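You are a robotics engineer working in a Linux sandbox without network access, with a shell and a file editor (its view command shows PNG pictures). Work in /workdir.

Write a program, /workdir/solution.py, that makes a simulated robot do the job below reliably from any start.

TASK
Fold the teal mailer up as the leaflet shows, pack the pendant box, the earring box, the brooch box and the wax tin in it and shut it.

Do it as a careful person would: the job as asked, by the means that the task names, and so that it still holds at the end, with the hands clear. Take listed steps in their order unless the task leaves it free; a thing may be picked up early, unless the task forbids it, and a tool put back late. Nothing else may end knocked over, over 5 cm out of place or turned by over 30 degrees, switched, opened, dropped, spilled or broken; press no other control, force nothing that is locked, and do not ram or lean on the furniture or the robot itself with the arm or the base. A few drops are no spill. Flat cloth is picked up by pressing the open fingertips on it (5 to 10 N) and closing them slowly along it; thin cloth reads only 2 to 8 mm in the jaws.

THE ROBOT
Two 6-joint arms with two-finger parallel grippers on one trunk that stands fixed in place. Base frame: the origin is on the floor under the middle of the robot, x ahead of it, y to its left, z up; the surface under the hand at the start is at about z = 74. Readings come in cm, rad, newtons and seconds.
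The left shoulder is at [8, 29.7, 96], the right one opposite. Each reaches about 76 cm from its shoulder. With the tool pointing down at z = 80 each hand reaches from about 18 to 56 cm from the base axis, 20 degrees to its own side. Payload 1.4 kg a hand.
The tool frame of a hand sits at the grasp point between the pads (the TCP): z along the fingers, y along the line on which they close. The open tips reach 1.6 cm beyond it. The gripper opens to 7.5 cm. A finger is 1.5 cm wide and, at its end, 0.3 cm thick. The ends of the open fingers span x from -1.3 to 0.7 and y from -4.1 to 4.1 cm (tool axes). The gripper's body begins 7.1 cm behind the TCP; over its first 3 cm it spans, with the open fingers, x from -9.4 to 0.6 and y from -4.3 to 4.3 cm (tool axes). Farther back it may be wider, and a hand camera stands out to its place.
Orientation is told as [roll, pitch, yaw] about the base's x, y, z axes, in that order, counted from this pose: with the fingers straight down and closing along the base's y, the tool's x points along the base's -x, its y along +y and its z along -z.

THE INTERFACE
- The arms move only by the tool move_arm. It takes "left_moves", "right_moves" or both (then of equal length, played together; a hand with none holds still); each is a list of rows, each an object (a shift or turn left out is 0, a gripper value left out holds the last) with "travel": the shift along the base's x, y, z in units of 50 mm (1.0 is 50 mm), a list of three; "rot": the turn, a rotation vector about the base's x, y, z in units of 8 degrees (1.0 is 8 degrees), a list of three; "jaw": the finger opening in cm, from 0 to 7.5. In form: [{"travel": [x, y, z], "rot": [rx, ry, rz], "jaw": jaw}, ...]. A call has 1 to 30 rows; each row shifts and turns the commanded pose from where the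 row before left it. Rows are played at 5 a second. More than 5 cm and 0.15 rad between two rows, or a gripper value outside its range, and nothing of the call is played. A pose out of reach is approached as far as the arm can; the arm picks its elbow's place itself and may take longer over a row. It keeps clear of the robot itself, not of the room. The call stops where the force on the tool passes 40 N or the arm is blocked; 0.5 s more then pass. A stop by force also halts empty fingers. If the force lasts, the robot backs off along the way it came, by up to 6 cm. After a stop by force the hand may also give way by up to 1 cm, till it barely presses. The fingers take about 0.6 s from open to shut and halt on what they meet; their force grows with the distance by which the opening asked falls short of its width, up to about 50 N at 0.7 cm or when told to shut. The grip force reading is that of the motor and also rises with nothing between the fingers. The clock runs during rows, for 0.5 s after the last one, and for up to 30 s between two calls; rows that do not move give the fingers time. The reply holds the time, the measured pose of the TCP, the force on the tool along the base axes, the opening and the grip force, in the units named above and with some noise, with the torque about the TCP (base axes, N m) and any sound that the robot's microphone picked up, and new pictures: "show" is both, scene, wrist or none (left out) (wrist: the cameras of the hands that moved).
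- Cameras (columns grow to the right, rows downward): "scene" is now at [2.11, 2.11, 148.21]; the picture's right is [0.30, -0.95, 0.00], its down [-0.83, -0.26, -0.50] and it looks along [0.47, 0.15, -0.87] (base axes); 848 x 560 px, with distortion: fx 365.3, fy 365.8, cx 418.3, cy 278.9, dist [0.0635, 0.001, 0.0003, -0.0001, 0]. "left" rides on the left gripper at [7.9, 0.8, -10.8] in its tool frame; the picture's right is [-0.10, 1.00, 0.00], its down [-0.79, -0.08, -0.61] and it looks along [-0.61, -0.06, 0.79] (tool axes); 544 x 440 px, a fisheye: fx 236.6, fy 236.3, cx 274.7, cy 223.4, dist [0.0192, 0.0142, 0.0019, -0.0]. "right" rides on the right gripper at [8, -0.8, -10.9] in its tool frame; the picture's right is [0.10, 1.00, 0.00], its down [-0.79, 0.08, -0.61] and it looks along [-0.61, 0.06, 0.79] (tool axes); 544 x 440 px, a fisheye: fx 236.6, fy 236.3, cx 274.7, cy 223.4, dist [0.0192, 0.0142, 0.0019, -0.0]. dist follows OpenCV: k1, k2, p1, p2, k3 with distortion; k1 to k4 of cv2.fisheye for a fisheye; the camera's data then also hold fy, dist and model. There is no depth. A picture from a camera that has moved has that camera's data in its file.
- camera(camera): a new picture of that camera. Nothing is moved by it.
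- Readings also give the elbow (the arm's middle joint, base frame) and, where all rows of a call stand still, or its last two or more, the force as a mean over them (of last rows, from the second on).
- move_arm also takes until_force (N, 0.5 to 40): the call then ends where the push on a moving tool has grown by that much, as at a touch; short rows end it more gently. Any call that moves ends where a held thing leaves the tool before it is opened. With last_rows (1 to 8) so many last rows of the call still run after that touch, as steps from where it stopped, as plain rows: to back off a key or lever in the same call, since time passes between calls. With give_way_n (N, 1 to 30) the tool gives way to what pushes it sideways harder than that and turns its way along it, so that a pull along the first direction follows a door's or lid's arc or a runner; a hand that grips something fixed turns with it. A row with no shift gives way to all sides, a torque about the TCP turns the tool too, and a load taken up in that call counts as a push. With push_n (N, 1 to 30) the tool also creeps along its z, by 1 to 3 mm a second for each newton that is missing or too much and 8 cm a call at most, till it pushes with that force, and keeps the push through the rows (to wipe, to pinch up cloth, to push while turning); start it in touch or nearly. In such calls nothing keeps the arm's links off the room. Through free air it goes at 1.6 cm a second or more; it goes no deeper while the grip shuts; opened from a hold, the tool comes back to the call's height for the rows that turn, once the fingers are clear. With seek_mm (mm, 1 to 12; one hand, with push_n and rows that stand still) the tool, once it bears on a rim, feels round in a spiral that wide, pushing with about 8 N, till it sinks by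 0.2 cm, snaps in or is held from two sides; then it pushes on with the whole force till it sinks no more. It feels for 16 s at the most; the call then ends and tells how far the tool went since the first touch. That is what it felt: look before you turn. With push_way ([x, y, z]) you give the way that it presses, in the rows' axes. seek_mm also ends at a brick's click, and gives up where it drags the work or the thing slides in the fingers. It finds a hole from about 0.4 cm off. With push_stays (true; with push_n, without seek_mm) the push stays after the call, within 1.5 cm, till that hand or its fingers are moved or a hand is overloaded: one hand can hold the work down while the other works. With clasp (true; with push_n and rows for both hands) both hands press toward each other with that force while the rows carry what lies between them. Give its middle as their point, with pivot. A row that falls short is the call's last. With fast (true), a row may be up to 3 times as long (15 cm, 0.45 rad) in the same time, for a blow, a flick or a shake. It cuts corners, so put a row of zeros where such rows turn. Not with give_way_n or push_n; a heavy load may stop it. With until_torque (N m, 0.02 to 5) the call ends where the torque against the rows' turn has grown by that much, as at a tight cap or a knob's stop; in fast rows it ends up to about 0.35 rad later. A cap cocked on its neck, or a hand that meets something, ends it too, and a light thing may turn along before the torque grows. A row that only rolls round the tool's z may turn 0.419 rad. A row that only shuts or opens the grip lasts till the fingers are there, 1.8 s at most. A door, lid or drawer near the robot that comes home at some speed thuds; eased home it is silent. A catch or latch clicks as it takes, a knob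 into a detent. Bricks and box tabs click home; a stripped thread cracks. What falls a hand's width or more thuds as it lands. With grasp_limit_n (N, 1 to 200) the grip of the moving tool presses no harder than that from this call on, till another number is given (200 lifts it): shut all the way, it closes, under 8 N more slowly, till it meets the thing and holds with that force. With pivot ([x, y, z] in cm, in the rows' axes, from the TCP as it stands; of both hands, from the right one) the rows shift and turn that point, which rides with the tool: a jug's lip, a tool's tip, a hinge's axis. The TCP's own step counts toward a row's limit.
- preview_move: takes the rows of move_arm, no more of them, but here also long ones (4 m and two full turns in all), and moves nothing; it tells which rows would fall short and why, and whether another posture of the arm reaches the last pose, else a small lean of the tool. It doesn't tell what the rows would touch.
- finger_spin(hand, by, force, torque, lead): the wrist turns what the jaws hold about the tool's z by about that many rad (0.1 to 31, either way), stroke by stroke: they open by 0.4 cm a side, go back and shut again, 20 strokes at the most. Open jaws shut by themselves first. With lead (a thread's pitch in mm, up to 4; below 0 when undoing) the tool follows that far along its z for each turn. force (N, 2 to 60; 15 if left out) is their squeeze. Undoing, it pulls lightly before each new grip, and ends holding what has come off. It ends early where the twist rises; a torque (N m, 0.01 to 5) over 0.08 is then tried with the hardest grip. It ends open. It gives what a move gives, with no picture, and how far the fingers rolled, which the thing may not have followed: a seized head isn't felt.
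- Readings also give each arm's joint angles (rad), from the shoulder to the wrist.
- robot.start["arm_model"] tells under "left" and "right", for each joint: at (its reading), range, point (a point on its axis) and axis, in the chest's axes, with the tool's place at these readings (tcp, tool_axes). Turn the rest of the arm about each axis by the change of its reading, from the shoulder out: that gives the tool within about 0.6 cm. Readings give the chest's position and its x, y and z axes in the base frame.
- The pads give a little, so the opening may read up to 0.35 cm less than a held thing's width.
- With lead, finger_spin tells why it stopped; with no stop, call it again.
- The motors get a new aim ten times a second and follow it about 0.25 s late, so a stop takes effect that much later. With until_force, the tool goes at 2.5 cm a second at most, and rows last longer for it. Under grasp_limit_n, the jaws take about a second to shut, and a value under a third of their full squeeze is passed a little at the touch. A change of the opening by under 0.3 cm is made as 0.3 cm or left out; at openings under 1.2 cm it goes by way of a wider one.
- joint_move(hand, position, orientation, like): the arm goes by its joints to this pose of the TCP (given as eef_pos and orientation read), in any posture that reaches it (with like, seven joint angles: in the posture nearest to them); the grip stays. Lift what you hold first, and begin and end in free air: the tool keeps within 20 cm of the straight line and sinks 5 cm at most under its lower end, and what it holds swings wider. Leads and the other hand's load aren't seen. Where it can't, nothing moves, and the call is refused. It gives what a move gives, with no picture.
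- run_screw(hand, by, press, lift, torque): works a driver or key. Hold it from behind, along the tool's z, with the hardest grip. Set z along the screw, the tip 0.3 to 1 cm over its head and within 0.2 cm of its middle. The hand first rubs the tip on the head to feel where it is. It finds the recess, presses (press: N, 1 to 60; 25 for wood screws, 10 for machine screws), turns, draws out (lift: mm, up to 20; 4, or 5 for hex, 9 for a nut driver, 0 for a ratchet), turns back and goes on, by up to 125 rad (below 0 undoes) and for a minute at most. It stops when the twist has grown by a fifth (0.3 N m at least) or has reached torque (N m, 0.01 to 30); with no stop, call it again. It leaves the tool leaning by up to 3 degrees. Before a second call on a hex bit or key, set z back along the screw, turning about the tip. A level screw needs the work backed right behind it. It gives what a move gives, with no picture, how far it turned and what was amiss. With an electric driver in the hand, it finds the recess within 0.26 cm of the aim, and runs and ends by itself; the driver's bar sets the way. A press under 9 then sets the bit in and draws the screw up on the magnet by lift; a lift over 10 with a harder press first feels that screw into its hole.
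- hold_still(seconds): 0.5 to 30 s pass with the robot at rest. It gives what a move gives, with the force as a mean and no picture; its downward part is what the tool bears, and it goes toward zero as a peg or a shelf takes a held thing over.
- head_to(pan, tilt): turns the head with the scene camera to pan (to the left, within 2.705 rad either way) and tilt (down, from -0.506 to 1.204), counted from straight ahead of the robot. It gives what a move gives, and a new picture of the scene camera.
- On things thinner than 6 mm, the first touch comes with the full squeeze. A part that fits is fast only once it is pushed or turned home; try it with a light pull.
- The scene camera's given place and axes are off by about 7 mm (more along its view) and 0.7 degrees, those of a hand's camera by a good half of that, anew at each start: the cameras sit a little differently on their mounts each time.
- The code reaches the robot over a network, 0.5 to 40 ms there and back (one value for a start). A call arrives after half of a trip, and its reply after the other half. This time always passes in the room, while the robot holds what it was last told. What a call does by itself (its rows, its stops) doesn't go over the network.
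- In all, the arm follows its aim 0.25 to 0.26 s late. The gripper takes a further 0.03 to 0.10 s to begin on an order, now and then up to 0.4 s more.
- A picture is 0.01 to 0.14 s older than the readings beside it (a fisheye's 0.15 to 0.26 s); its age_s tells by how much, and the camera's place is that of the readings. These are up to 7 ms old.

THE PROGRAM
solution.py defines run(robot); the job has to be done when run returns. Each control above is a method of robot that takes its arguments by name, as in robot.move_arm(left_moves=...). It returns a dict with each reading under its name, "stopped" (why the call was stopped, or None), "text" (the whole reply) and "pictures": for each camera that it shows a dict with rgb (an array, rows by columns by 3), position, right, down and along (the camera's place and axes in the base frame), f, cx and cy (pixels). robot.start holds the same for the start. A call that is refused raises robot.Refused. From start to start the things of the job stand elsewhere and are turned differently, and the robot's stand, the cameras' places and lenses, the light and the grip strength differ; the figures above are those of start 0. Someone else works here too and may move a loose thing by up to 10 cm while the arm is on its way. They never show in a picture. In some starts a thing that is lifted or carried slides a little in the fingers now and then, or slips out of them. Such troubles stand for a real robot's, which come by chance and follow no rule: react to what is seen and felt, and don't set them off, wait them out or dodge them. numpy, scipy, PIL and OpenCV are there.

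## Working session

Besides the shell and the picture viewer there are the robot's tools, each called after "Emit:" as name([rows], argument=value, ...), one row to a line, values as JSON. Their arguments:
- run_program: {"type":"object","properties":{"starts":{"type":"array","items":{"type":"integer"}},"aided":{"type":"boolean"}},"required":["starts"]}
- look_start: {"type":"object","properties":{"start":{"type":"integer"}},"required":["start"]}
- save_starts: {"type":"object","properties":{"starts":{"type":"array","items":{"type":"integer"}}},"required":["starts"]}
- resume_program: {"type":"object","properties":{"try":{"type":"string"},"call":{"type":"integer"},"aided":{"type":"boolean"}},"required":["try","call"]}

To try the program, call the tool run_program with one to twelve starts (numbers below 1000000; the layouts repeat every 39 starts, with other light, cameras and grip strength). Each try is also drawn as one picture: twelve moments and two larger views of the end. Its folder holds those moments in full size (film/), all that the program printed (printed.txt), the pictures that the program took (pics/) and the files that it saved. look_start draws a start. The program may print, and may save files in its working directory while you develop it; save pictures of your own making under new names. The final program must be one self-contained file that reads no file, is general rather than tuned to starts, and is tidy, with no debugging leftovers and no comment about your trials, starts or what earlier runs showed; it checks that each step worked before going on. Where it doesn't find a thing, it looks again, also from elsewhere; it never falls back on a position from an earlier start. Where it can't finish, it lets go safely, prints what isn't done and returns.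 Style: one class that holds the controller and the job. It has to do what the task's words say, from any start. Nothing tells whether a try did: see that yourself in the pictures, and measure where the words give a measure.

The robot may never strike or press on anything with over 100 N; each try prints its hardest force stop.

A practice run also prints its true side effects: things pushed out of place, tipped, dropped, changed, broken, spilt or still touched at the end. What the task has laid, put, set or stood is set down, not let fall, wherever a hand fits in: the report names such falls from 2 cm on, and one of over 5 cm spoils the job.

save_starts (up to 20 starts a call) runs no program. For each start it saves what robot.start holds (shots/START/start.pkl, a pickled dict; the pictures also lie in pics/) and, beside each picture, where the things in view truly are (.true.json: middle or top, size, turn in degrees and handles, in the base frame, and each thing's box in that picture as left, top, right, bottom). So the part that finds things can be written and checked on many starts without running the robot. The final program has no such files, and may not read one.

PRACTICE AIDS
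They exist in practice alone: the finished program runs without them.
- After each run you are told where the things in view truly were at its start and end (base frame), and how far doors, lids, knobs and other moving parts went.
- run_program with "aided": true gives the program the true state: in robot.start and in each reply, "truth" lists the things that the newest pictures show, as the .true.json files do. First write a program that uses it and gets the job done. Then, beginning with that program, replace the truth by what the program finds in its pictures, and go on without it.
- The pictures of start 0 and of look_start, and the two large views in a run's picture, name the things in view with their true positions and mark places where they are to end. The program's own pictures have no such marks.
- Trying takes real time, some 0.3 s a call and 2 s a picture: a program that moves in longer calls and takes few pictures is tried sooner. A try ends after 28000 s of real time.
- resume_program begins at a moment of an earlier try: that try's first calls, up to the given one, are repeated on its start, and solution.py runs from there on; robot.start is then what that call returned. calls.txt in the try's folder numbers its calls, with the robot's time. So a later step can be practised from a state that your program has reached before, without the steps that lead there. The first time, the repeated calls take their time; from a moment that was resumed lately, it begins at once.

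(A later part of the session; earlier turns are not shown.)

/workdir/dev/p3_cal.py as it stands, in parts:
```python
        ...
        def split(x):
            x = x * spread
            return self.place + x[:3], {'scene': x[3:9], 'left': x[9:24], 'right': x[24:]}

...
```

View /tmp/inside.png

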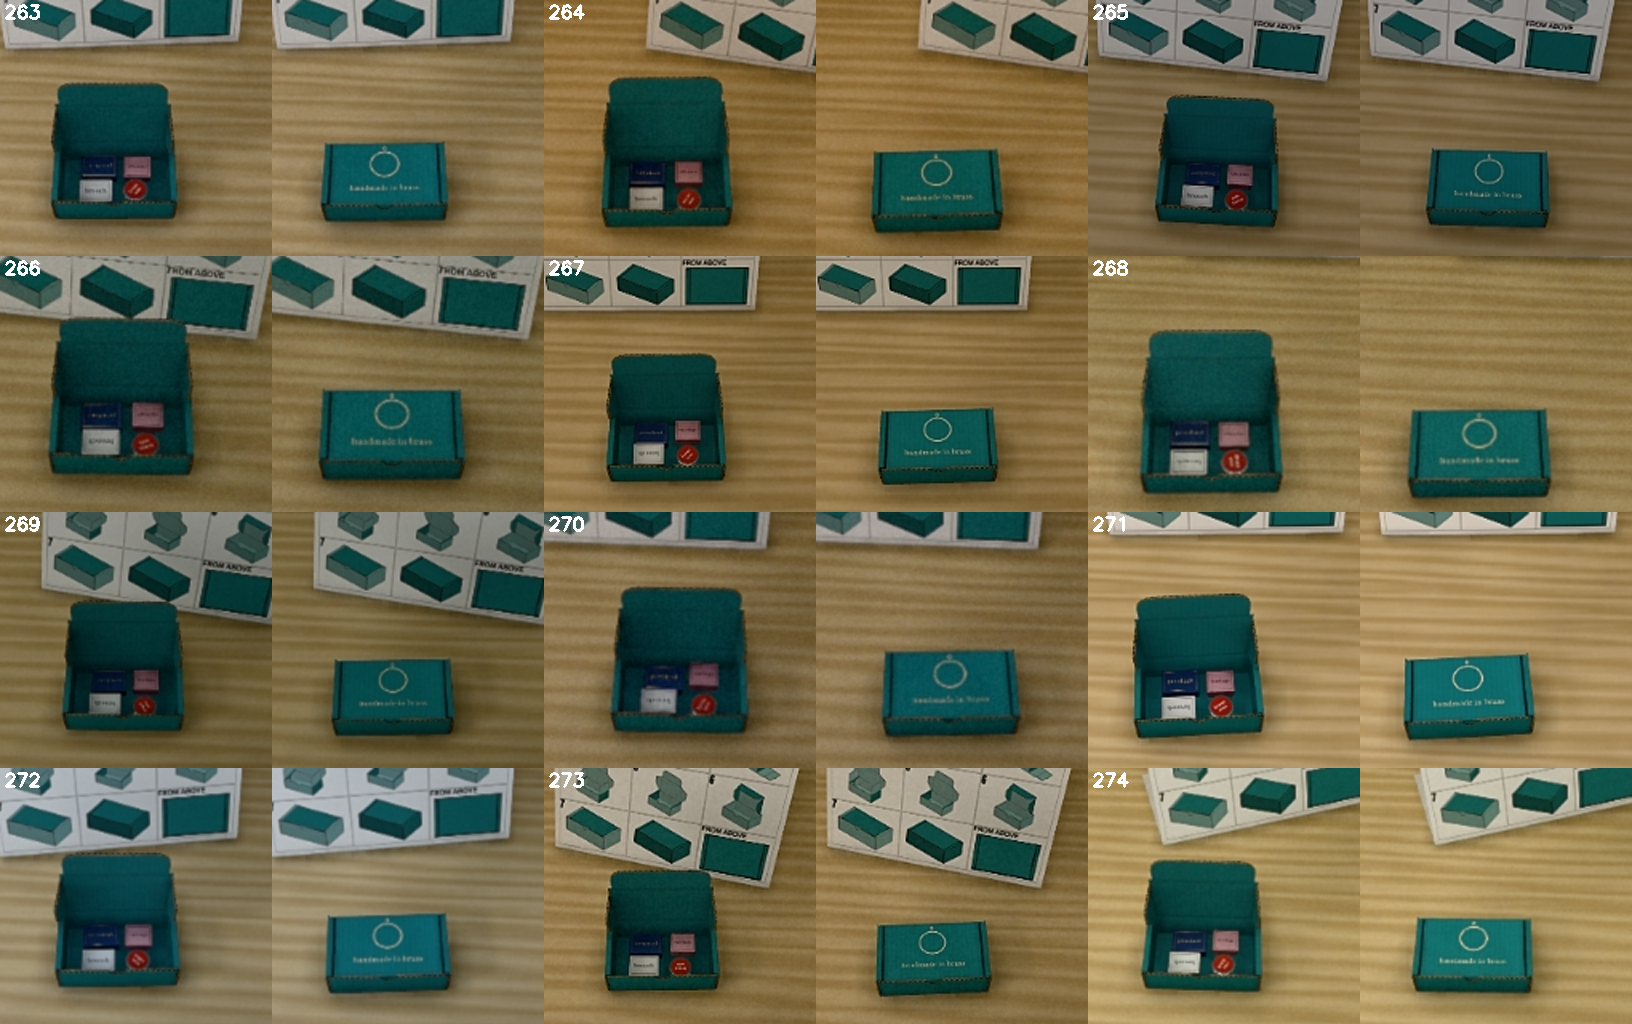

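```bash
cd /workdir; python - <<'E'
import glob,cv2,numpy as np
d='runs/134_start270'
fs=sorted(glob.glob(d+'/pics/*.png'))
print(len(fs)); print([f.split('/')[-1] for f in fs[-30:]])
sc=sorted(glob.glob(d+'/pics/*_scene.png'))
row=[]
for f in sc[-8:]:
    im=cv2.imread(f); c=im[200:330,360:490]; c=cv2.resize(c,None,fx=3,fy=3,interpolation=cv2.INTER_CUBIC); cv2.putText(c,f.split('/')[-1],(4,18),0,.6,(255,255,255),2); row.append(c)
cv2.imwrite('/tmp/v.png',np.vstack([np.hstack(row[:4]),np.hstack(row[4:])]))
E
cat runs/134_start270/printed.txt | head -20; grep -n "left the tool" runs/134_start270/calls.txt | head
```

```text
142
['501_scene.png', '502_left.png', '503_right.png', '506_right.png', '516_scene.png', '517_left.png', '518_right.png', '521_right.png', '532_scene.png', '533_left.png', '534_right.png', '537_left.png', '548_scene.png', '549_left.png', '550_right.png', '571_scene.png', '572_left.png', '573_right.png', '594_scene.png', '595_left.png', '596_right.png', '618_scene.png', '619_left.png', '620_right.png', '634_scene.png', '635_left.png', '636_right.png', '665_scene.png', '666_left.png', '667_right.png']
While trying to pack the brooch box: a move was cut short (stopped in row 14 (right hand): the held thing left the tool; the commanded pose is now the measured one).
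The mailer is folded, packed and shut.
```

View /tmp/v.png

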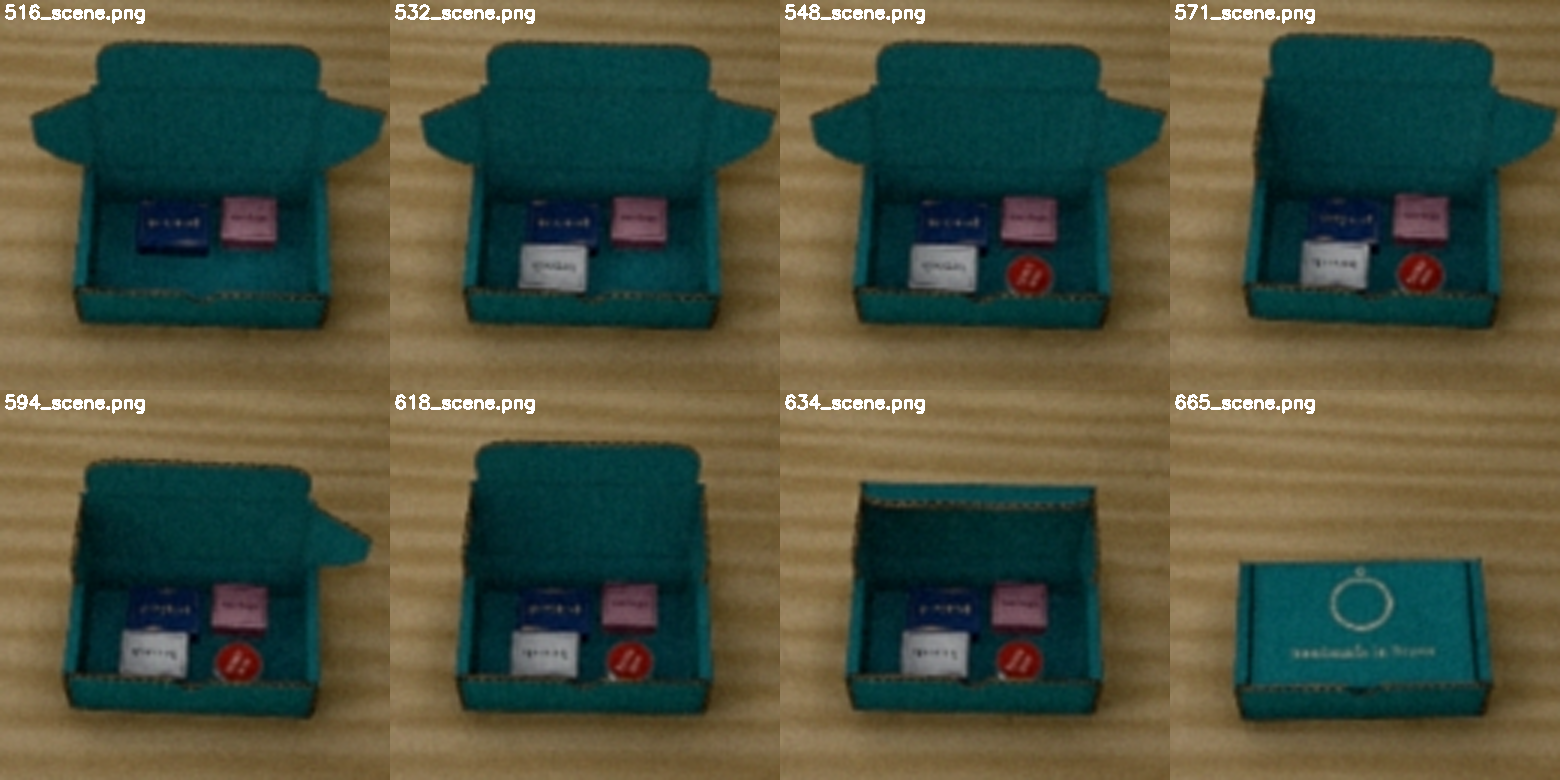

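```bash
cd /workdir; sed -n 1,430p solution.py
```

```text
"""Folds the teal mailer up, packs the four things in it and shuts it.

Lengths are in cm and angles in degrees, joint angles in rad. The mailer's frame has its origin
on the table under the middle of the floor panel, u toward the lid and v to the left. Strokes
are written for the left hand and mirrored for the right one.
"""
import re
from collections import Counter
from contextlib import suppress
from itertools import islice, product

import cv2
import numpy as np
from scipy.optimize import least_squares
from scipy.spatial import cKDTree
from scipy.spatial.transform import Rotation

TABLE = 74.0
CARD = 0.3
SIDE = {'left': 1, 'right': -1}
OTHER = {'left': 'right', 'right': 'left'}
JOINTS = [0, 1, 3, 4, 5, 6]
DOWN = np.diag([-1.0, 1.0, -1.0])       # the tool's axes with the fingers straight down
TIP = np.array([0.2, 0.0, 1.6])         # between the fingertips, in the tool's frame
FREE = np.zeros(6)                      # a push: force, and torque about the TCP
STIFFNESS = np.array([15000, 25000, 14000, 1400, 1400, 670])     # of the joints, in N cm per rad
PLATE = np.array(list(product((10.5, 13.5, 16.5), range(-40, 41, 2), (78, 81.5, 84, 87))))      # the robot's own front

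# The mailer's left half: name -> (parent, hinge runs along, hinge's place, outline when flat).
CUT = {
    'floor': (None, None, 0, [(-5.15, 8.83), (5.15, 8.83)]),
    'front': ('floor', 'v', -5.15, [(-9.4, 0), (-9.55, 0.55), (-9.95, 0.95), (-10.5, 1.1), (-10.5, 8.5), (-5.15, 8.5)]),
    'back': ('floor', 'v', 5.15, [(5.15, 8.5), (10.47, 8.5)]),
    'lid': ('back', 'v', 10.47, [(10.47, 7.72), (20.43, 7.72)]),
    'tuck': ('lid', 'v', 20.43, [(20.43, 7.27), (23.2, 7.27), (24.1, 7.0), (24.8, 6.3), (25.1, 5.3)]),
    'front ear': ('front', 'u', 8.5, [(-10.37, 8.5), (-10.13, 10.85), (-8.7, 13.2), (-5.8, 13.2), (-5.5, 12.9),
                                      (-5.5, 8.5)]),
    'back ear': ('back', 'u', 8.5, [(5.5, 8.5), (5.5, 12.9), (5.8, 13.2), (8.7, 13.2), (10.13, 10.85), (10.37, 8.5)]),
    'outer': ('floor', 'u', 8.83, [(-5.28, 8.83), (-5.28, 14.14), (5.28, 14.14), (5.28, 8.83)]),
    'top': ('outer', 'u', 14.14, [(-4.97, 14.14), (-4.93, 14.81), (4.93, 14.81), (4.97, 14.14)]),
    'inner': ('top', 'u', 14.81, [(-4.93, 14.81), (-4.63, 19.97), (4.63, 19.97), (4.93, 14.81)]),
    'wing': ('lid', 'u', 7.72, [(10.7, 7.72), (10.75, 8.4), (11.5, 9.4), (12.3, 10.3), (13.1, 11.05), (14.1, 11.7),
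                                (15.2, 12.13), (18.3, 12.13), (19.85, 7.72)]),
}

THINGS = {'pendant box': (5.6, 4.0, 1.8), 'earring box': (4.0, 3.6, 1.8),
          'brooch box': (4.8, 3.6, 1.8), 'wax tin': (3.8, 3.8, 1.7)}
WOOD = np.array([135, 108, 64])         # pictures are balanced to give the table this colour
# Redness, blueness and brightness of each thing's lid, and of its foot if that differs.
HUES = {'pendant box': [(-0.055, 0.09, -0.87), (-0.12, 0.16, -1.1)], 'earring box': [(0.135, -0.01, -0.08)],
        'brooch box': [(0.02, -0.04, 0.2)], 'wax tin': [(0.255, -0.06, -0.37)]}
# Where the things go, in their order: u, v, the hand's pitch, and how far before the thing's middle the fingertips are.
SLOTS = {'pendant box': (2.45, 2.7, 43, 0.6), 'earring box': (2.45, -3.5, 43, 0.6),
         'brooch box': (-1.8, 3.0, 27, 0.1), 'wax tin': (-1.8, -3.3, 27, 0.1)}
BENCH = np.array([42.0, 0.0, 0.0])      # the place where both hands reach all round the mailer


class Trouble(Exception):
    """A step did not work and cannot be mended."""


def spin(vector):
    """The rotation matrix of a rotation vector in rad."""
    angle = np.linalg.norm(vector)
    if angle < 1e-12:
        return np.eye(3)
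    x, y, z = np.asarray(vector) / angle
    k = np.array([[0, -z, y], [z, 0, -x], [-y, x, 0]])
    return np.eye(3) + np.sin(angle) * k + (1 - np.cos(angle)) * k @ k


def rx(a):
    return spin([np.radians(a), 0, 0])


def ry(a):
    return spin([0, np.radians(a), 0])


def rz(a):
    return spin([0, 0, np.radians(a)])


def cos(a):
    return np.cos(np.radians(a))


def sin(a):
    return np.sin(np.radians(a))


def wrap(a):
    return (a + 180) % 360 - 180


def turn_between(start, end):
    return Rotation.from_matrix(end @ start.T).as_rotvec()


def upright(matrix):
    """The rotation nearest to a matrix of rounded figures."""
    u, _, vt = np.linalg.svd(matrix)
    return u @ vt


def lean(out=0, ahead=0, turn=0):
    """The left hand's axes: turned about its fingers, then with the wrist toward the robot, then outward."""
    return rx(-out) @ ry(-ahead) @ rz(turn) @ DOWN


def lowest(axes, y=0):
    """The lowest point of a fingertip in the tool's frame, for the left hand with these axes."""
    return TIP - np.array([0.5, 0.15, 0]) * np.clip(10 * axes[2], -1, 1) + [0, y, 0]


def make_panels():
    """All panels: name -> (parent, point on the hinge, axis that folds it up, anticlockwise outline)."""
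    panels = {}
    for name, (parent, along, place, half) in CUT.items():
        half = np.array(half, float)
        if along == 'u':
            shapes = {f'{hand} {name}': (parent if parent in panels else f'{hand} {parent}', [0, s * place, CARD / 2],
                                         [s, 0, 0], half * [1, s]) for hand, s in SIDE.items()}
        else:
            whole = np.vstack([half, (half[half[:, 1] > 0] * [1, -1])[::-1]])
            shapes = {name: (parent, [place, 0, CARD / 2], [0, -np.sign(place), 0], whole)}
        for key, (parent, point, axis, outline) in shapes.items():
            if cv2.contourArea(outline.astype(np.float32), oriented=True) < 0:
                outline = outline[::-1]
            panels[key] = (parent, np.array(point, float), np.array(axis, float), outline)
    return panels


def make_edges():
    """Short pieces of the card's cut edges and creases: panel, middle when flat, half run, outward normal, whether cut."""
    panels, points, runs = [], [], []
    for number, (_, _, _, outline) in enumerate(PANELS.values()):
        for a, b in zip(outline, np.roll(outline, -1, 0)):
            count = max(1, int(np.linalg.norm(b - a) / 0.5))
            for k in range(count):
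                panels.append(number)
                points.append([*(a + (b - a) * (k + 0.5) / count), 0])
                runs.append([*((b - a) / count / 2), 0])
    normals = np.cross(runs, [0, 0, 1]) / np.linalg.norm(runs, axis=1)[:, None]
    return np.array(panels), np.array(points), np.array(runs), normals, panel_at(points + 0.5 * normals) < 0


def make_plan():
    """The flat card as a map with a pixel for each mm, which holds the panels' numbers."""
    plan = np.full((600, 600), -1, np.int16)
    for number, (_, _, _, outline) in enumerate(PANELS.values()):
        cv2.fillPoly(plan, [np.round(10 * outline + 300).astype(np.int32)], number)
    return plan


def panel_at(points):
    u, v = np.moveaxis(np.clip(10 * points[..., :2] + 300.5, 0, 599).astype(int), -1, 0)
    return PLAN[v, u]


PANELS = make_panels()
CREASES = list(PANELS)[1:]
PLAN = make_plan()
EDGE_PANEL, EDGE_POINT, EDGE_RUN, EDGE_NORMAL, EDGE_CUT = make_edges()


def fold(angles):
    """Every panel's rotation and shift from its flat place, for the given crease angles."""
    poses = {None: (np.eye(3), np.zeros(3))}
    for name, (parent, point, axis, _) in PANELS.items():
        rot, shift = poses[parent]
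        turn = spin(axis * np.radians(angles.get(name, 0)))
        poses[name] = (rot @ turn, shift + rot @ (point - turn @ point))
    return poses


def frame(place):
    """Rotation and origin of a frame on the table, given as x, y and turn."""
    return rz(place[2]), np.array([place[0], place[1], TABLE])


def project(picture, points, eye=None):
    """Pixels of points in the base frame, seen from eye (place and axes) or from the picture's own."""
    place, axes = eye or picture['eye']
    local = (np.asarray(points, float) - place) @ axes
    x, y, z = local[..., 0], local[..., 1], local[..., 2]
    k = picture['dist']
    if picture['model'] == 'fisheye':
        r = np.hypot(x, y)
        t = np.arctan2(r, z)
        scale = t * (1 + t**2 * (k[0] + t**2 * (k[1] + t**2 * (k[2] + t**2 * k[3])))) / np.maximum(r, 1e-9)
        a, b = x * scale, y * scale
    else:
        x, y = x / z, y / z
        r2 = x * x + y * y
        scale = 1 + r2 * (k[0] + r2 * (k[1] + r2 * k[4]))
        a = x * scale + 2 * k[2] * x * y + k[3] * (r2 + 2 * x * x)
        b = y * scale + k[2] * (r2 + 2 * y * y) + 2 * k[3] * x * y
    return np.stack([picture['cx'] + picture['f'] * a, picture['cy'] + picture['fy'] * b], -1)


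def sample(image, pixels):
    pixels = pixels.astype(np.float32)
    return cv2.remap(image, pixels[..., 0], pixels[..., 1], cv2.INTER_LINEAR)


def hues(colours, blur):
    """Redness, blueness and brightness of balanced colours."""
    r, g, b = cv2.split(cv2.GaussianBlur(colours, (0, 0), blur))
    total = r + g + b + 25
    return (r - g) / total, (b - g) / total, np.log(total / np.float32(WOOD.sum() + 25))


def grid(xs, ys, height=0.0):
    """Points that high over the table, a row for each x."""
    return np.stack(np.meshgrid(xs, ys, [TABLE + height], indexing='ij'), -1)[:, :, 0]


def window(pixels, picture, margin):
    """The rows and columns of a picture round some pixels."""
    size = picture['rgb'].shape[1::-1]
    low = np.clip(pixels.reshape(-1, 2).min(0) - margin, 0, np.subtract(size, 4)).astype(int)
    high = np.clip(pixels.reshape(-1, 2).max(0) + margin, low + 4, size).astype(int)
    return slice(low[1], high[1]), slice(low[0], high[0])


def paint(part, shapes, streaks=()):
    """Paints shapes into a part of a picture and dark streaks over them, as softly as a camera sees them."""
    rows, columns = part
    size = (columns.stop - columns.start, rows.stop - rows.start)
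    canvas = np.zeros((3 * size[1], 3 * size[0]), np.uint8)
    for outlines, value in [(shape[None], 255) for shape in shapes] + [(streaks, 0)] * (len(streaks) > 0):
        cv2.fillPoly(canvas, ((outlines - [columns.start, rows.start]) * 48 + 16.5).astype(np.int32), value, shift=4)
    return cv2.GaussianBlur(cv2.resize(canvas, size, interpolation=cv2.INTER_AREA) / np.float32(255), (0, 0), 1.0)


def refine(misfit, x, steps, scales=(3, 2, 1, 1)):
    """Least squares for a misfit that is rough on a fine scale. Gives the best figures and their cost."""
    miss = misfit(x)
    for scale in scales:
        slopes = np.stack([misfit(x + step) - misfit(x - step) for step in np.diag(scale * steps / 2)], 1)
        shift = np.clip(np.linalg.lstsq(slopes, -miss, rcond=None)[0], -5, 5) * scale * steps
        x, miss = min([(x, miss)] + [(x + k * shift, misfit(x + k * shift)) for k in (0.4, 1, 2)],
                      key=lambda trial: trial[1] @ trial[1])
    return x, miss @ miss


def corners_of(name, spot, height):
    """The corners of a thing at a spot (x, y and turn), that high over the table."""
    length, width, _ = THINGS[name]
    corners = ([(0.47 * cos(a), 0.47 * sin(a), 0) for a in range(0, 360, 20)] if length == width
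               else [(0.5, 0.5, 0), (-0.5, 0.5, 0), (-0.5, -0.5, 0), (0.5, -0.5, 0)])
    rot, origin = frame(spot)
    return (np.array(corners) * [length, width, 0]) @ rot.T + origin + [0, 0, height]


def lay_out(angles, place):
    """The rotations and shifts that take the flat panels to where they are in the base frame."""
    rot, origin = frame(place)
    rots, shifts = zip(*list(fold(angles).values())[1:])
    return rot @ np.array(rots), np.array(shifts) @ rot.T + origin


def card_points(angles, place):
    """The points along all the card's edges in the base frame."""
    rots, shifts = lay_out(angles, place)
    return np.einsum('nij,nj->ni', rots[EDGE_PANEL], EDGE_POINT + [0, 0, CARD / 2]) + shifts[EDGE_PANEL]


def draw_card(picture, part, rots, shifts, offset=0):
    """The mailer as it would look in a part of a picture: its faces are teal, its cut edges are not."""
    rot, shift = rots[EDGE_PANEL], shifts[EDGE_PANEL]
    corners = np.stack([EDGE_POINT + k * EDGE_RUN + [0, 0, z] for k, z in ((-1, 0), (1, 0), (1, CARD), (-1, CARD))], 1)
    corners = corners @ rot.transpose(0, 2, 1) + shift[:, None]
    pixels = project(picture, corners) + offset
    faces = [pixels[EDGE_PANEL == number, k] for number in range(len(PANELS)) for k in (0, 3)]
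    eye, middle, normal = picture['eye'][0], corners.mean(1), np.einsum('nij,nj->ni', rot, EDGE_NORMAL)
    shown = EDGE_CUT & (((eye - middle) * normal).sum(1) > 0)
    start, end = ((points - shifts[:, None]) @ rots - [0, 0, CARD / 2] for points in ((middle + 0.1 * normal)[shown], eye))
    through = start[..., 2:] / (start[..., 2:] - end[..., 2:])
    shown[shown] = ~((through[..., 0] > 0) & (through[..., 0] < 1)
                     & (panel_at(start + through * (end - start)) == np.arange(len(PANELS))[:, None])).any(0)
    return paint(part, faces, pixels[shown])


def grazes(pose, points, margin):
    """Whether a hand in this pose comes that near to any of the points."""
    x, y, z = ((points - pose[0]) @ pose[1]).T
    depth = TIP[2] - z
    wide = np.where(depth > 7, 4.5, (pose[2] or 0) / 2 + 0.25 + 0.25 * depth)
    hand = ((depth > -margin) & (depth < 26) & (x < 0.7 + margin) & (np.abs(y) < wide + margin)
            & (-x < np.minimum(0.3 + 1.2 * depth, 9.5) + margin))
    camera = np.linalg.norm([x - 8, y, z + 11], axis=0) < 2.5 + margin
    return (hand | camera | (np.linalg.norm([x + 4.4, y, z + 20], axis=0) < 8.5 + margin)).any()


class Job:
    def __init__(self, robot):
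        self.robot = robot
        self.reading = robot.start
        self.arm = {hand: self.arm_model(hand) for hand in SIDE}
        self.flaws = {hand: np.zeros(15) for hand in SIDE}      # joint zeros, shoulder shift, camera mount
        self.scene_flaws = np.zeros(6)
        self.aim, self.joints, self.push = {}, {}, {}
        for hand in SIDE:
            self.take_aim(hand)
        self.adrift = set()                                     # the hands whose aim is not well known since a stop
        self.mover = 'left'                                     # the hand that moved last
        self.gripping = dict.fromkeys(SIDE, False)
        self.tries = Counter()                                  # step -> how often it was begun
        self.round = 0                                          # how often the present step was tried before
        self.place = None                                       # the mailer's x, y and turn
        self.shoved = np.zeros(3)                               # the same before the last push
        self.stalls = 0                                         # how many pushes have lately failed to move it
        self.angles = dict.fromkeys(CREASES, 0.0)
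        self.things = {}                                        # name -> x, y and turn
        self.stowed = {}                                        # the same, of those that have been set down in the mailer
        self.load = None                                        # the hand that carries a thing, and where it took it
        self.doubted = []                                       # spots just pushed at, or where a close look missed a thing
        self.boxed = self.packed = False                        # all four walls stand; all the things are in
        self.prised = None                                      # the side whose wing has been bent up
        self.rolled = None                                      # the side whose wall was rolled in last
        self.seated = set()                                     # the sides whose tab has clicked into its slot
        self.pressed = set()                                    # the sides whose tab has been pressed home
        self.table = None                                       # its near edge, right end and left end
        self.leaflet = np.zeros((0, 3))                         # points along its foot
        self.offsets = np.zeros(4)                              # of the parked hands' pictures, in pixels
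        self.backdrop = {}                                      # camera -> where it sees teal that is not the mailer

    # ---- the arms ----

    def arm_model(self, hand):
        start = self.robot.start
        model = start['arm_model'][hand]
        chest, axes = np.array(start['chest position']), np.array(start['chest axes']).T
        axis = np.array(model['axis'])[JOINTS] @ axes.T
        return {'at': np.array(model['at'])[JOINTS], 'range': np.array(model['range'])[JOINTS],
                'point': np.array(model['point'])[JOINTS] @ axes.T + chest,
                'axis': axis / np.linalg.norm(axis, axis=1)[:, None],
                'tcp': axes @ model['tcp'] + chest, 'tool': upright(axes @ np.array(model['tool_axes']).T)}

    def forward(self, hand, q):
        """The TCP, the tool's axes and each joint's point and axis at these joint angles."""
        arm = self.arm[hand]
        rot, shift, points, axes = np.eye(3), np.zeros(3), [], []
        for point, axis, angle in zip(arm['point'], arm['axis'], q - arm['at']):
            points.append(rot @ point + shift)
            axes.append(rot @ axis)
            turn = spin(axis * angle)
            rot, shift = rot @ turn, shift + rot @ (point - turn @ point)
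        return rot @ arm['tcp'] + shift, rot @ arm['tool'], np.array(points), np.array(axes)

    def inverse(self, hand, tcp, rot, seed=None):
        """The joint readings that truly give this pose, and how far they stay from the joints' ends."""
        arm, flaws = self.arm[hand], self.flaws[hand]
        zeros, tcp = np.radians(flaws[:6]), tcp - flaws[6:9]
        if seed is None:
            away = tcp - arm['point'][0]
            q = np.array([np.arctan2(away[1], away[0]) * arm['axis'][0][2], 0.9, 1.5, 0.6, 1.57, 0])
            x = self.forward(hand, q)[1].T @ rot[:, 0]
            q[5] = np.arctan2(x[1], x[0]) * np.sign(arm['axis'][5] @ arm['tool'][:, 2])
        else:
            q = seed + zeros
        for _ in range(40):
            at, axes_at, points, axes = self.forward(hand, q)
            miss = np.r_[tcp - at, 20 * turn_between(axes_at, rot)]
            if np.linalg.norm(miss) < 0.005:
                break
            jacobian = np.vstack([np.cross(axes, at - points).T, 20 * axes.T])
            step = np.linalg.solve(jacobian.T @ jacobian + 0.3 * np.eye(6), jacobian.T @ miss)
            q = q + step * min(1, 0.5 / np.abs(step).max())
        q = q - zeros
        spare = min((q - arm['range'][:, 0]).min(), (arm['range'][:, 1] - q).min())
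        return q, spare if np.linalg.norm(miss) < 0.05 else -1.0

    def read_joints(self, hand):
        return np.array(self.reading[f'{hand}_joint angles'])[JOINTS]

    def read_pose(self, hand):
        rot = Rotation.from_euler('xyz', self.reading[f'{hand}_orientation']).as_matrix() @ DOWN
        return np.array(self.reading[f'{hand}_eef_pos'], float), rot

    def true_pose(self, hand, q, flaws=None):
        flaws = self.flaws[hand] if flaws is None else flaws
        tcp, rot, _, _ = self.forward(hand, q + np.radians(flaws[:6]))
        return tcp + flaws[6:9], rot

    def take_aim(self, hand):
        """After a stop, the arm is aimed at where it stands."""
        self.aim[hand], self.joints[hand], self.push[hand] = self.read_pose(hand), self.read_joints(hand), FREE

    def hand_pose(self, hand):
        """The TCP and the tool's axes as they truly are now."""
        q = self.read_joints(hand)
        tcp, rot = self.true_pose(hand, q)
        return tcp + self.read_pose(hand)[0] - self.forward(hand, q)[0], rot

    def lag(self, hand):
        """How far the joints' friction, or something in its way, keeps a hand off its aim."""
        return self.hand_pose(hand)[0] - self.true_pose(hand, self.joints[hand])[0]

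    def play(self, paths, **options):
        """Plays lists of (joint angles, jaw, push), one for each hand that moves.

        The joints are springs, so a push is made by aiming them beyond their angles by its torque.
        """
        length = max(len(path) for path in paths.values())
        self.mover = next(iter(paths))
        if 'grasp_limit_n' in options:
            self.gripping[self.mover] = options['grasp_limit_n'] < 200
        for first in range(0, length, 30):
            moves, before = {}, (dict(self.aim), dict(self.joints), dict(self.push))
            for hand, path in paths.items():
                rows = moves[f'{hand}_moves'] = []
                for k in range(first, min(first + 30, length)):
                    q, jaw, push = path[min(k, len(path) - 1)]
                    tcp, rot, points, axes = self.forward(hand, q)
                    torques = np.cross(axes, tcp - points) @ push[:3] + axes @ push[3:]
                    tcp, rot = self.forward(hand, q + torques / STIFFNESS)[:2]
                    rows.append({'travel': ((tcp - self.aim[hand][0]) / 5).tolist(),
                                 'rot': (np.degrees(turn_between(self.aim[hand][1], rot)) / 8).tolist()})
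                    if jaw is not None:
                        rows[-1]['jaw'] = float(jaw)
                    self.aim[hand], self.joints[hand], self.push[hand] = (tcp, rot), q, push
            try:
                self.reading = self.robot.move_arm(**moves, **options)
            except self.robot.Refused as refusal:
                self.aim, self.joints, self.push = before
                raise Trouble(f'a move was refused ({refusal})') from None
            if 'heard: click' in self.reading['text']:
```

Emit:
run_program(starts=[275,276,277,278,279,280,281,282,283,284,285,286])

```text
start 275: the program ran to its end; ended at 1237 s after 570 calls; force stops 0; side effects: none; picture: runs/135_start275/film.png
truly, at the start (base frame, cm): teal mailer middle [47.1, -5.0, 74.1], turned -100.0 degrees; pendant box middle [48.3, 19.0, 74.9], turned 3.0 degrees; teal mailer inside top [47.4, -5.0, 74.3], turned -100.0 degrees; earring box middle [69.6, -22.3, 74.9], turned 92.0 degrees; brooch box middle [64.7, -31.8, 74.9], turned 67.0 degrees; wax tin middle [69.1, 11.8, 74.8], turned -89.0 degrees; teal mailer right front ear middle [37.7, -14.3, 74.1], turned to -0.0 degrees (shut 90.0, open 0.0); teal mailer right inner wall middle [44.2, -22.1, 74.1], turned to -0.0 degrees (shut 90.0, open 0.0); teal mailer right wall top middle [44.6, -19.2, 74.1], turned to -0.0 degrees (shut 90.0, open 0.0); teal mailer right outer wall middle [45.1, -16.3, 74.1], turned to -0.0 degrees (shut 90.0, open 0.0); teal mailer front wall middle [39.4, -3.7, 74.1], turned to 0.0 degrees (shut 90.0, open 0.0); teal mailer right back ear middle [52.8, -16.8, 74.1], turned to 0.0 degrees (shut 90.0, open 0.0); teal mailer left front ear middle [41.3, 6.9, 74.1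], turned to -0.0 degrees (shut 90.0, open 0.0); teal mailer back wall middle [54.8, -6.3, 74.1], turned to -0.0 degrees (shut 90.0, open 0.0); teal mailer left outer wall middle [49.0, 6.4, 74.1], turned to -0.0 degrees (shut 90.0, open 0.0); teal mailer right lid wing middle [60.8, -17.0, 74.1], turned to 0.0 degrees (shut 90.0, open 0.0)
truly, at the end (base frame, cm): teal mailer left wall top middle [42.7, 8.6, 79.4], turned to 92.6 degrees (shut 90.0, open 0.0); teal mailer right wall top middle [43.2, -8.4, 79.4], turned to 94.1 degrees (shut 90.0, open 0.0); teal mailer left outer wall middle [42.7, 8.9, 76.8], turned to 89.5 degrees (shut 90.0, open 0.0); teal mailer left inner wall middle [42.7, 8.2, 76.8], turned to 86.6 degrees (shut 90.0, open 0.0); teal mailer left lid wing middle [42.8, 7.8, 77.3], turned to 88.8 degrees (shut 90.0, open 0.0); teal mailer right outer wall middle [43.3, -8.8, 76.8], turned to 89.5 degrees (shut 90.0, open 0.0); teal mailer right inner wall middle [43.2, -8.1, 76.8], turned to 85.1 degrees (shut 90.0, open 0.0); teal mailer right lid wing middle [43.3, -7.7, 77.3], turned to 88.8 degrees (shut 90.0, open 0.0); teal mailer front wall middle [37.8, -0.1, 76.8], turned to 89.1 degrees (shut 90.0, open 0.0); teal mailer lid middle [43.0, 0.1, 79.2], turned to 91.2 degrees (shut 90.0, open 0.0); teal mailer back wall middle [48.1, 0.2, 76.8], turned to 91.4 degrees (shut 90.0, open 0.0)
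truly, parts that move: teal mailer right front ear turns from 90 (shut) to 0 (open) degrees: -0 at the start, -14.9 to 140.4 on the way, 89.4 at the end; teal mailer right inner wall turns from 90 (shut) to 0 (open) degrees: -0 at the start, -3.4 to 105.1 on the way, 85.1 at the end; teal mailer right wall top turns from 90 (shut) to 0 (open) degrees: -0 at the start, -0 to 107 on the way, 94.1 at the end; teal mailer right outer wall turns from 90 (shut) to 0 (open) degrees: -0 at the start, -0 to 90.5 on the way, 89.5 at the end; teal mailer front wall turns from 90 (shut) to 0 (open) degrees: 0 at the start, 0 to 141.8 on the way, 89.1 at the end; teal mailer right back ear turns from 90 (shut) to 0 (open) degrees: 0 at the start, -8.2 to 137.5 on the way, 89.4 at the end; teal mailer left front ear turns from 90 (shut) to 0 (open) degrees: -0 at the start, -14.9 to 138.4 on the way, 89.4 at the end; teal mailer back wall turns from 90 (shut) to 0 (open) degrees: -0 at the start, -0.1 to 91.5 on the way, 91.4 at the end
The mailer is folded, packed and shut.

start 276: the program ran to its end; ended at 1233 s after 561 calls; force stops 0; side effects: none; picture: runs/135_start276/film.png
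truly, at the start (base frame, cm): teal mailer middle [46.1, -7.0, 74.1], turned -59.0 degrees; pendant box middle [46.8, 26.8, 74.9], turned 158.0 degrees; teal mailer inside top [46.4, -6.8, 74.3], turned -59.0 degrees; earring box middle [65.6, -14.4, 74.9], turned 60.0 degrees; brooch box middle [31.5, -16.3, 74.9], turned 74.0 degrees; wax tin middle [63.1, 26.6, 74.8], turned 10.0 degrees; teal mailer front wall middle [39.5, -11.0, 74.1], turned to 0.0 degrees (shut 90.0, open 0.0); teal mailer right front ear middle [45.1, -20.1, 74.1], turned to -0.0 degrees (shut 90.0, open 0.0); teal mailer left front ear middle [34.0, -1.8, 74.1], turned to -0.0 degrees (shut 90.0, open 0.0); teal mailer right outer wall middle [52.1, -16.8, 74.1], turned to -0.0 degrees (shut 90.0, open 0.0); teal mailer right wall top middle [53.6, -19.3, 74.1], turned to -0.0 degrees (shut 90.0, open 0.0); teal mailer left outer wall middle [40.1, 2.9, 74.1], turned to -0.0 degrees (shut 90.0, open 0.0); teal mailer left inner wall middle [37.1, 7.9, 74.1], turned to -0.0 degrees (shut 90.0, open 0.0); teal mailer right inner wall middle [55.1, -21.8, 74.1], turned to -0.0 degrees (shut 90.0, open 0.0); teal mailer left wall top middle [38.6, 5.4, 74.1], turned to -0.0 degrees (shut 90.0, open 0.0); teal mailer back wall middle [52.8, -2.9, 74.1], turned to -0.0 degrees (shut 90.0, open 0.0)
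truly, at the end (base frame, cm): teal mailer left wall top middle [42.7, 8.0, 79.4], turned to 92.5 degrees (shut 90.0, open 0.0); teal mailer right wall top middle [41.7, -9.0, 79.4], turned to 93.4 degrees (shut 90.0, open 0.0); teal mailer left outer wall middle [42.7, 8.3, 76.8], turned to 89.5 degrees (shut 90.0, open 0.0); teal mailer right outer wall middle [41.7, -9.3, 76.8], turned to 89.5 degrees (shut 90.0, open 0.0); teal mailer left inner wall middle [42.7, 7.6, 76.9], turned to 86.7 degrees (shut 90.0, open 0.0); teal mailer left lid wing middle [42.7, 7.2, 77.3], turned to 88.8 degrees (shut 90.0, open 0.0); teal mailer right inner wall middle [41.8, -8.6, 76.8], turned to 85.8 degrees (shut 90.0, open 0.0); teal mailer right lid wing middle [41.8, -8.2, 77.3], turned to 88.8 degrees (shut 90.0, open 0.0); teal mailer front wall middle [37.0, -0.2, 76.8], turned to 89.1 degrees (shut 90.0, open 0.0); teal mailer tuck flap middle [37.3, -0.2, 76.7], turned to 88.2 degrees (shut 90.0, open 0.0); teal mailer lid middle [42.2, -0.5, 79.2], turned to 91.3 degrees (shut 90.0, open 0.0); teal mailer back wall middle [47.3, -0.8, 76.8], turned to 91.4 degrees (shut 90.0, open 0.0)
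truly, parts that move: teal mailer front wall turns from 90 (shut) to 0 (open) degrees: 0 at the start, 0 to 143.5 on the way, 89.1 at the end; teal mailer right front ear turns from 90 (shut) to 0 (open) degrees: -0 at the start, -20.3 to 138.9 on the way, 89.4 at the end; teal mailer left front ear turns from 90 (shut) to 0 (open) degrees: -0 at the start, -20.3 to 137.9 on the way, 89.4 at the end; teal mailer right outer wall turns from 90 (shut) to 0 (open) degrees: -0 at the start, -0 to 90.5 on the way, 89.5 at the end; teal mailer right wall top turns from 90 (shut) to 0 (open) degrees: -0 at the start, -0.1 to 100.6 on the way, 93.4 at the end; teal mailer left outer wall turns from 90 (shut) to 0 (open) degrees: -0 at the start, -0 to 90.5 on the way, 89.5 at the end; teal mailer left inner wall turns from 90 (shut) to 0 (open) degrees: -0 at the start, -2.7 to 110.6 on the way, 86.7 at the end; teal mailer right inner wall turns from 90 (shut) to 0 (open) degrees: -0 at the start, -0 to 109.1 on the way, 85.8 at the end
The mailer is folded, packed and shut.

start 277: the program ran to its end; ended at 1254 s after 576 calls; force stops 0; side effects: none; picture: runs/135_start277/film.png
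truly, at the start (base frame, cm): teal mailer middle [49.4, -5.5, 74.1], turned -91.0 degrees; pendant box middle [57.4, 17.2, 74.9], turned -144.0 degrees; teal mailer inside top [49.8, -5.5, 74.3], turned -91.0 degrees; earring box middle [68.7, -24.7, 74.9], turned 102.0 degrees; brooch box middle [45.2, -30.4, 74.9], turned -18.0 degrees; wax tin middle [72.1, 9.7, 74.8], turned -78.0 degrees; teal mailer right front ear middle [41.6, -16.1, 74.1], turned to -0.0 degrees (shut 90.0, open 0.0); teal mailer right wall top middle [49.2, -20.0, 74.1], turned to -0.0 degrees (shut 90.0, open 0.0); teal mailer right inner wall middle [49.1, -22.9, 74.1], turned to -0.0 degrees (shut 90.0, open 0.0); teal mailer right outer wall middle [49.2, -17.0, 74.1], turned to -0.0 degrees (shut 90.0, open 0.0); teal mailer front wall middle [41.6, -5.4, 74.1], turned to 0.0 degrees (shut 90.0, open 0.0); teal mailer right back ear middle [56.9, -16.4, 74.1], turned to 0.0 degrees (shut 90.0, open 0.0); teal mailer left front ear middle [41.9, 5.3, 74.1], turned to -0.0 degrees (shut 90.0, open 0.0); teal mailer back wall middle [57.2, -5.7, 74.1], turned to -0.0 degrees (shut 90.0, open 0.0); teal mailer left outer wall middle [49.6, 6.0, 74.1], turned to -0.0 degrees (shut 90.0, open 0.0); teal mailer right lid wing middle [64.8, -15.4, 74.1], turned to 0.0 degrees (shut 90.0, open 0.0)
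truly, at the end (base frame, cm): teal mailer left wall top middle [41.4, 8.9, 79.4], turned to 92.0 degrees (shut 90.0, open 0.0); teal mailer right wall top middle [41.9, -8.2, 79.4], turned to 92.8 degrees (shut 90.0, open 0.0); teal mailer left outer wall middle [41.4, 9.2, 76.8], turned to 89.5 degrees (shut 90.0, open 0.0); teal mailer left inner wall middle [41.4, 8.5, 76.9], turned to 87.2 degrees (shut 90.0, open 0.0); teal mailer right outer wall middle [41.9, -8.5, 76.8], turned to 89.5 degrees (shut 90.0, open 0.0); teal mailer right inner wall middle [41.9, -7.8, 76.8], turned to 86.4 degrees (shut 90.0, open 0.0); teal mailer right lid wing middle [42.0, -7.4, 77.3], turned to 88.8 degrees (shut 90.0, open 0.0); teal mailer front wall middle [36.5, 0.2, 76.8], turned to 89.1 degrees (shut 90.0, open 0.0); teal mailer tuck flap middle [36.8, 0.2, 76.7], turned to 88.2 degrees (shut 90.0, open 0.0); teal mailer lid middle [41.7, 0.3, 79.2], turned to 91.3 degrees (shut 90.0, open 0.0); teal mailer back wall middle [46.7, 0.5, 76.8], turned to 91.4 degrees (shut 90.0, open 0.0)
truly, parts that move: teal mailer right front ear turns from 90 (shut) to 0 (open) degrees: -0 at the start, -15.7 to 136.7 on the way, 89.4 at the end; teal mailer right wall top turns from 90 (shut) to 0 (open) degrees: -0 at the start, -0 to 100.5 on the way, 92.8 at the end; teal mailer right inner wall turns from 90 (shut) to 0 (open) degrees: -0 at the start, -0 to 110.8 on the way, 86.4 at the end; teal mailer right outer wall turns from 90 (shut) to 0 (open) degrees: -0 at the start, -0 to 90.4 on the way, 89.5 at the end; teal mailer front wall turns from 90 (shut) to 0 (open) degrees: 0 at the start, 0 to 141.9 on the way, 89.1 at the end; teal mailer right back ear turns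 from 90 (shut) to 0 (open) degrees: 0 at the start, -7.2 to 138 on the way, 89.4 at the end; teal mailer left front ear turns from 90 (shut) to 0 (open) degrees: -0 at the start, -15.7 to 135.8 on the way, 89.4 at the end; teal mailer back wall turns from 90 (shut) to 0 (open) degrees: -0 at the start, -0.1 to 91.5 on the way, 91.4 at the end
The mailer is folded, packed and shut.

start 278: the program ran to its end; ended at 1326 s after 608 calls; force stops 1, the hardest at 40 N; side effects: none; picture: runs/135_start278/film.png
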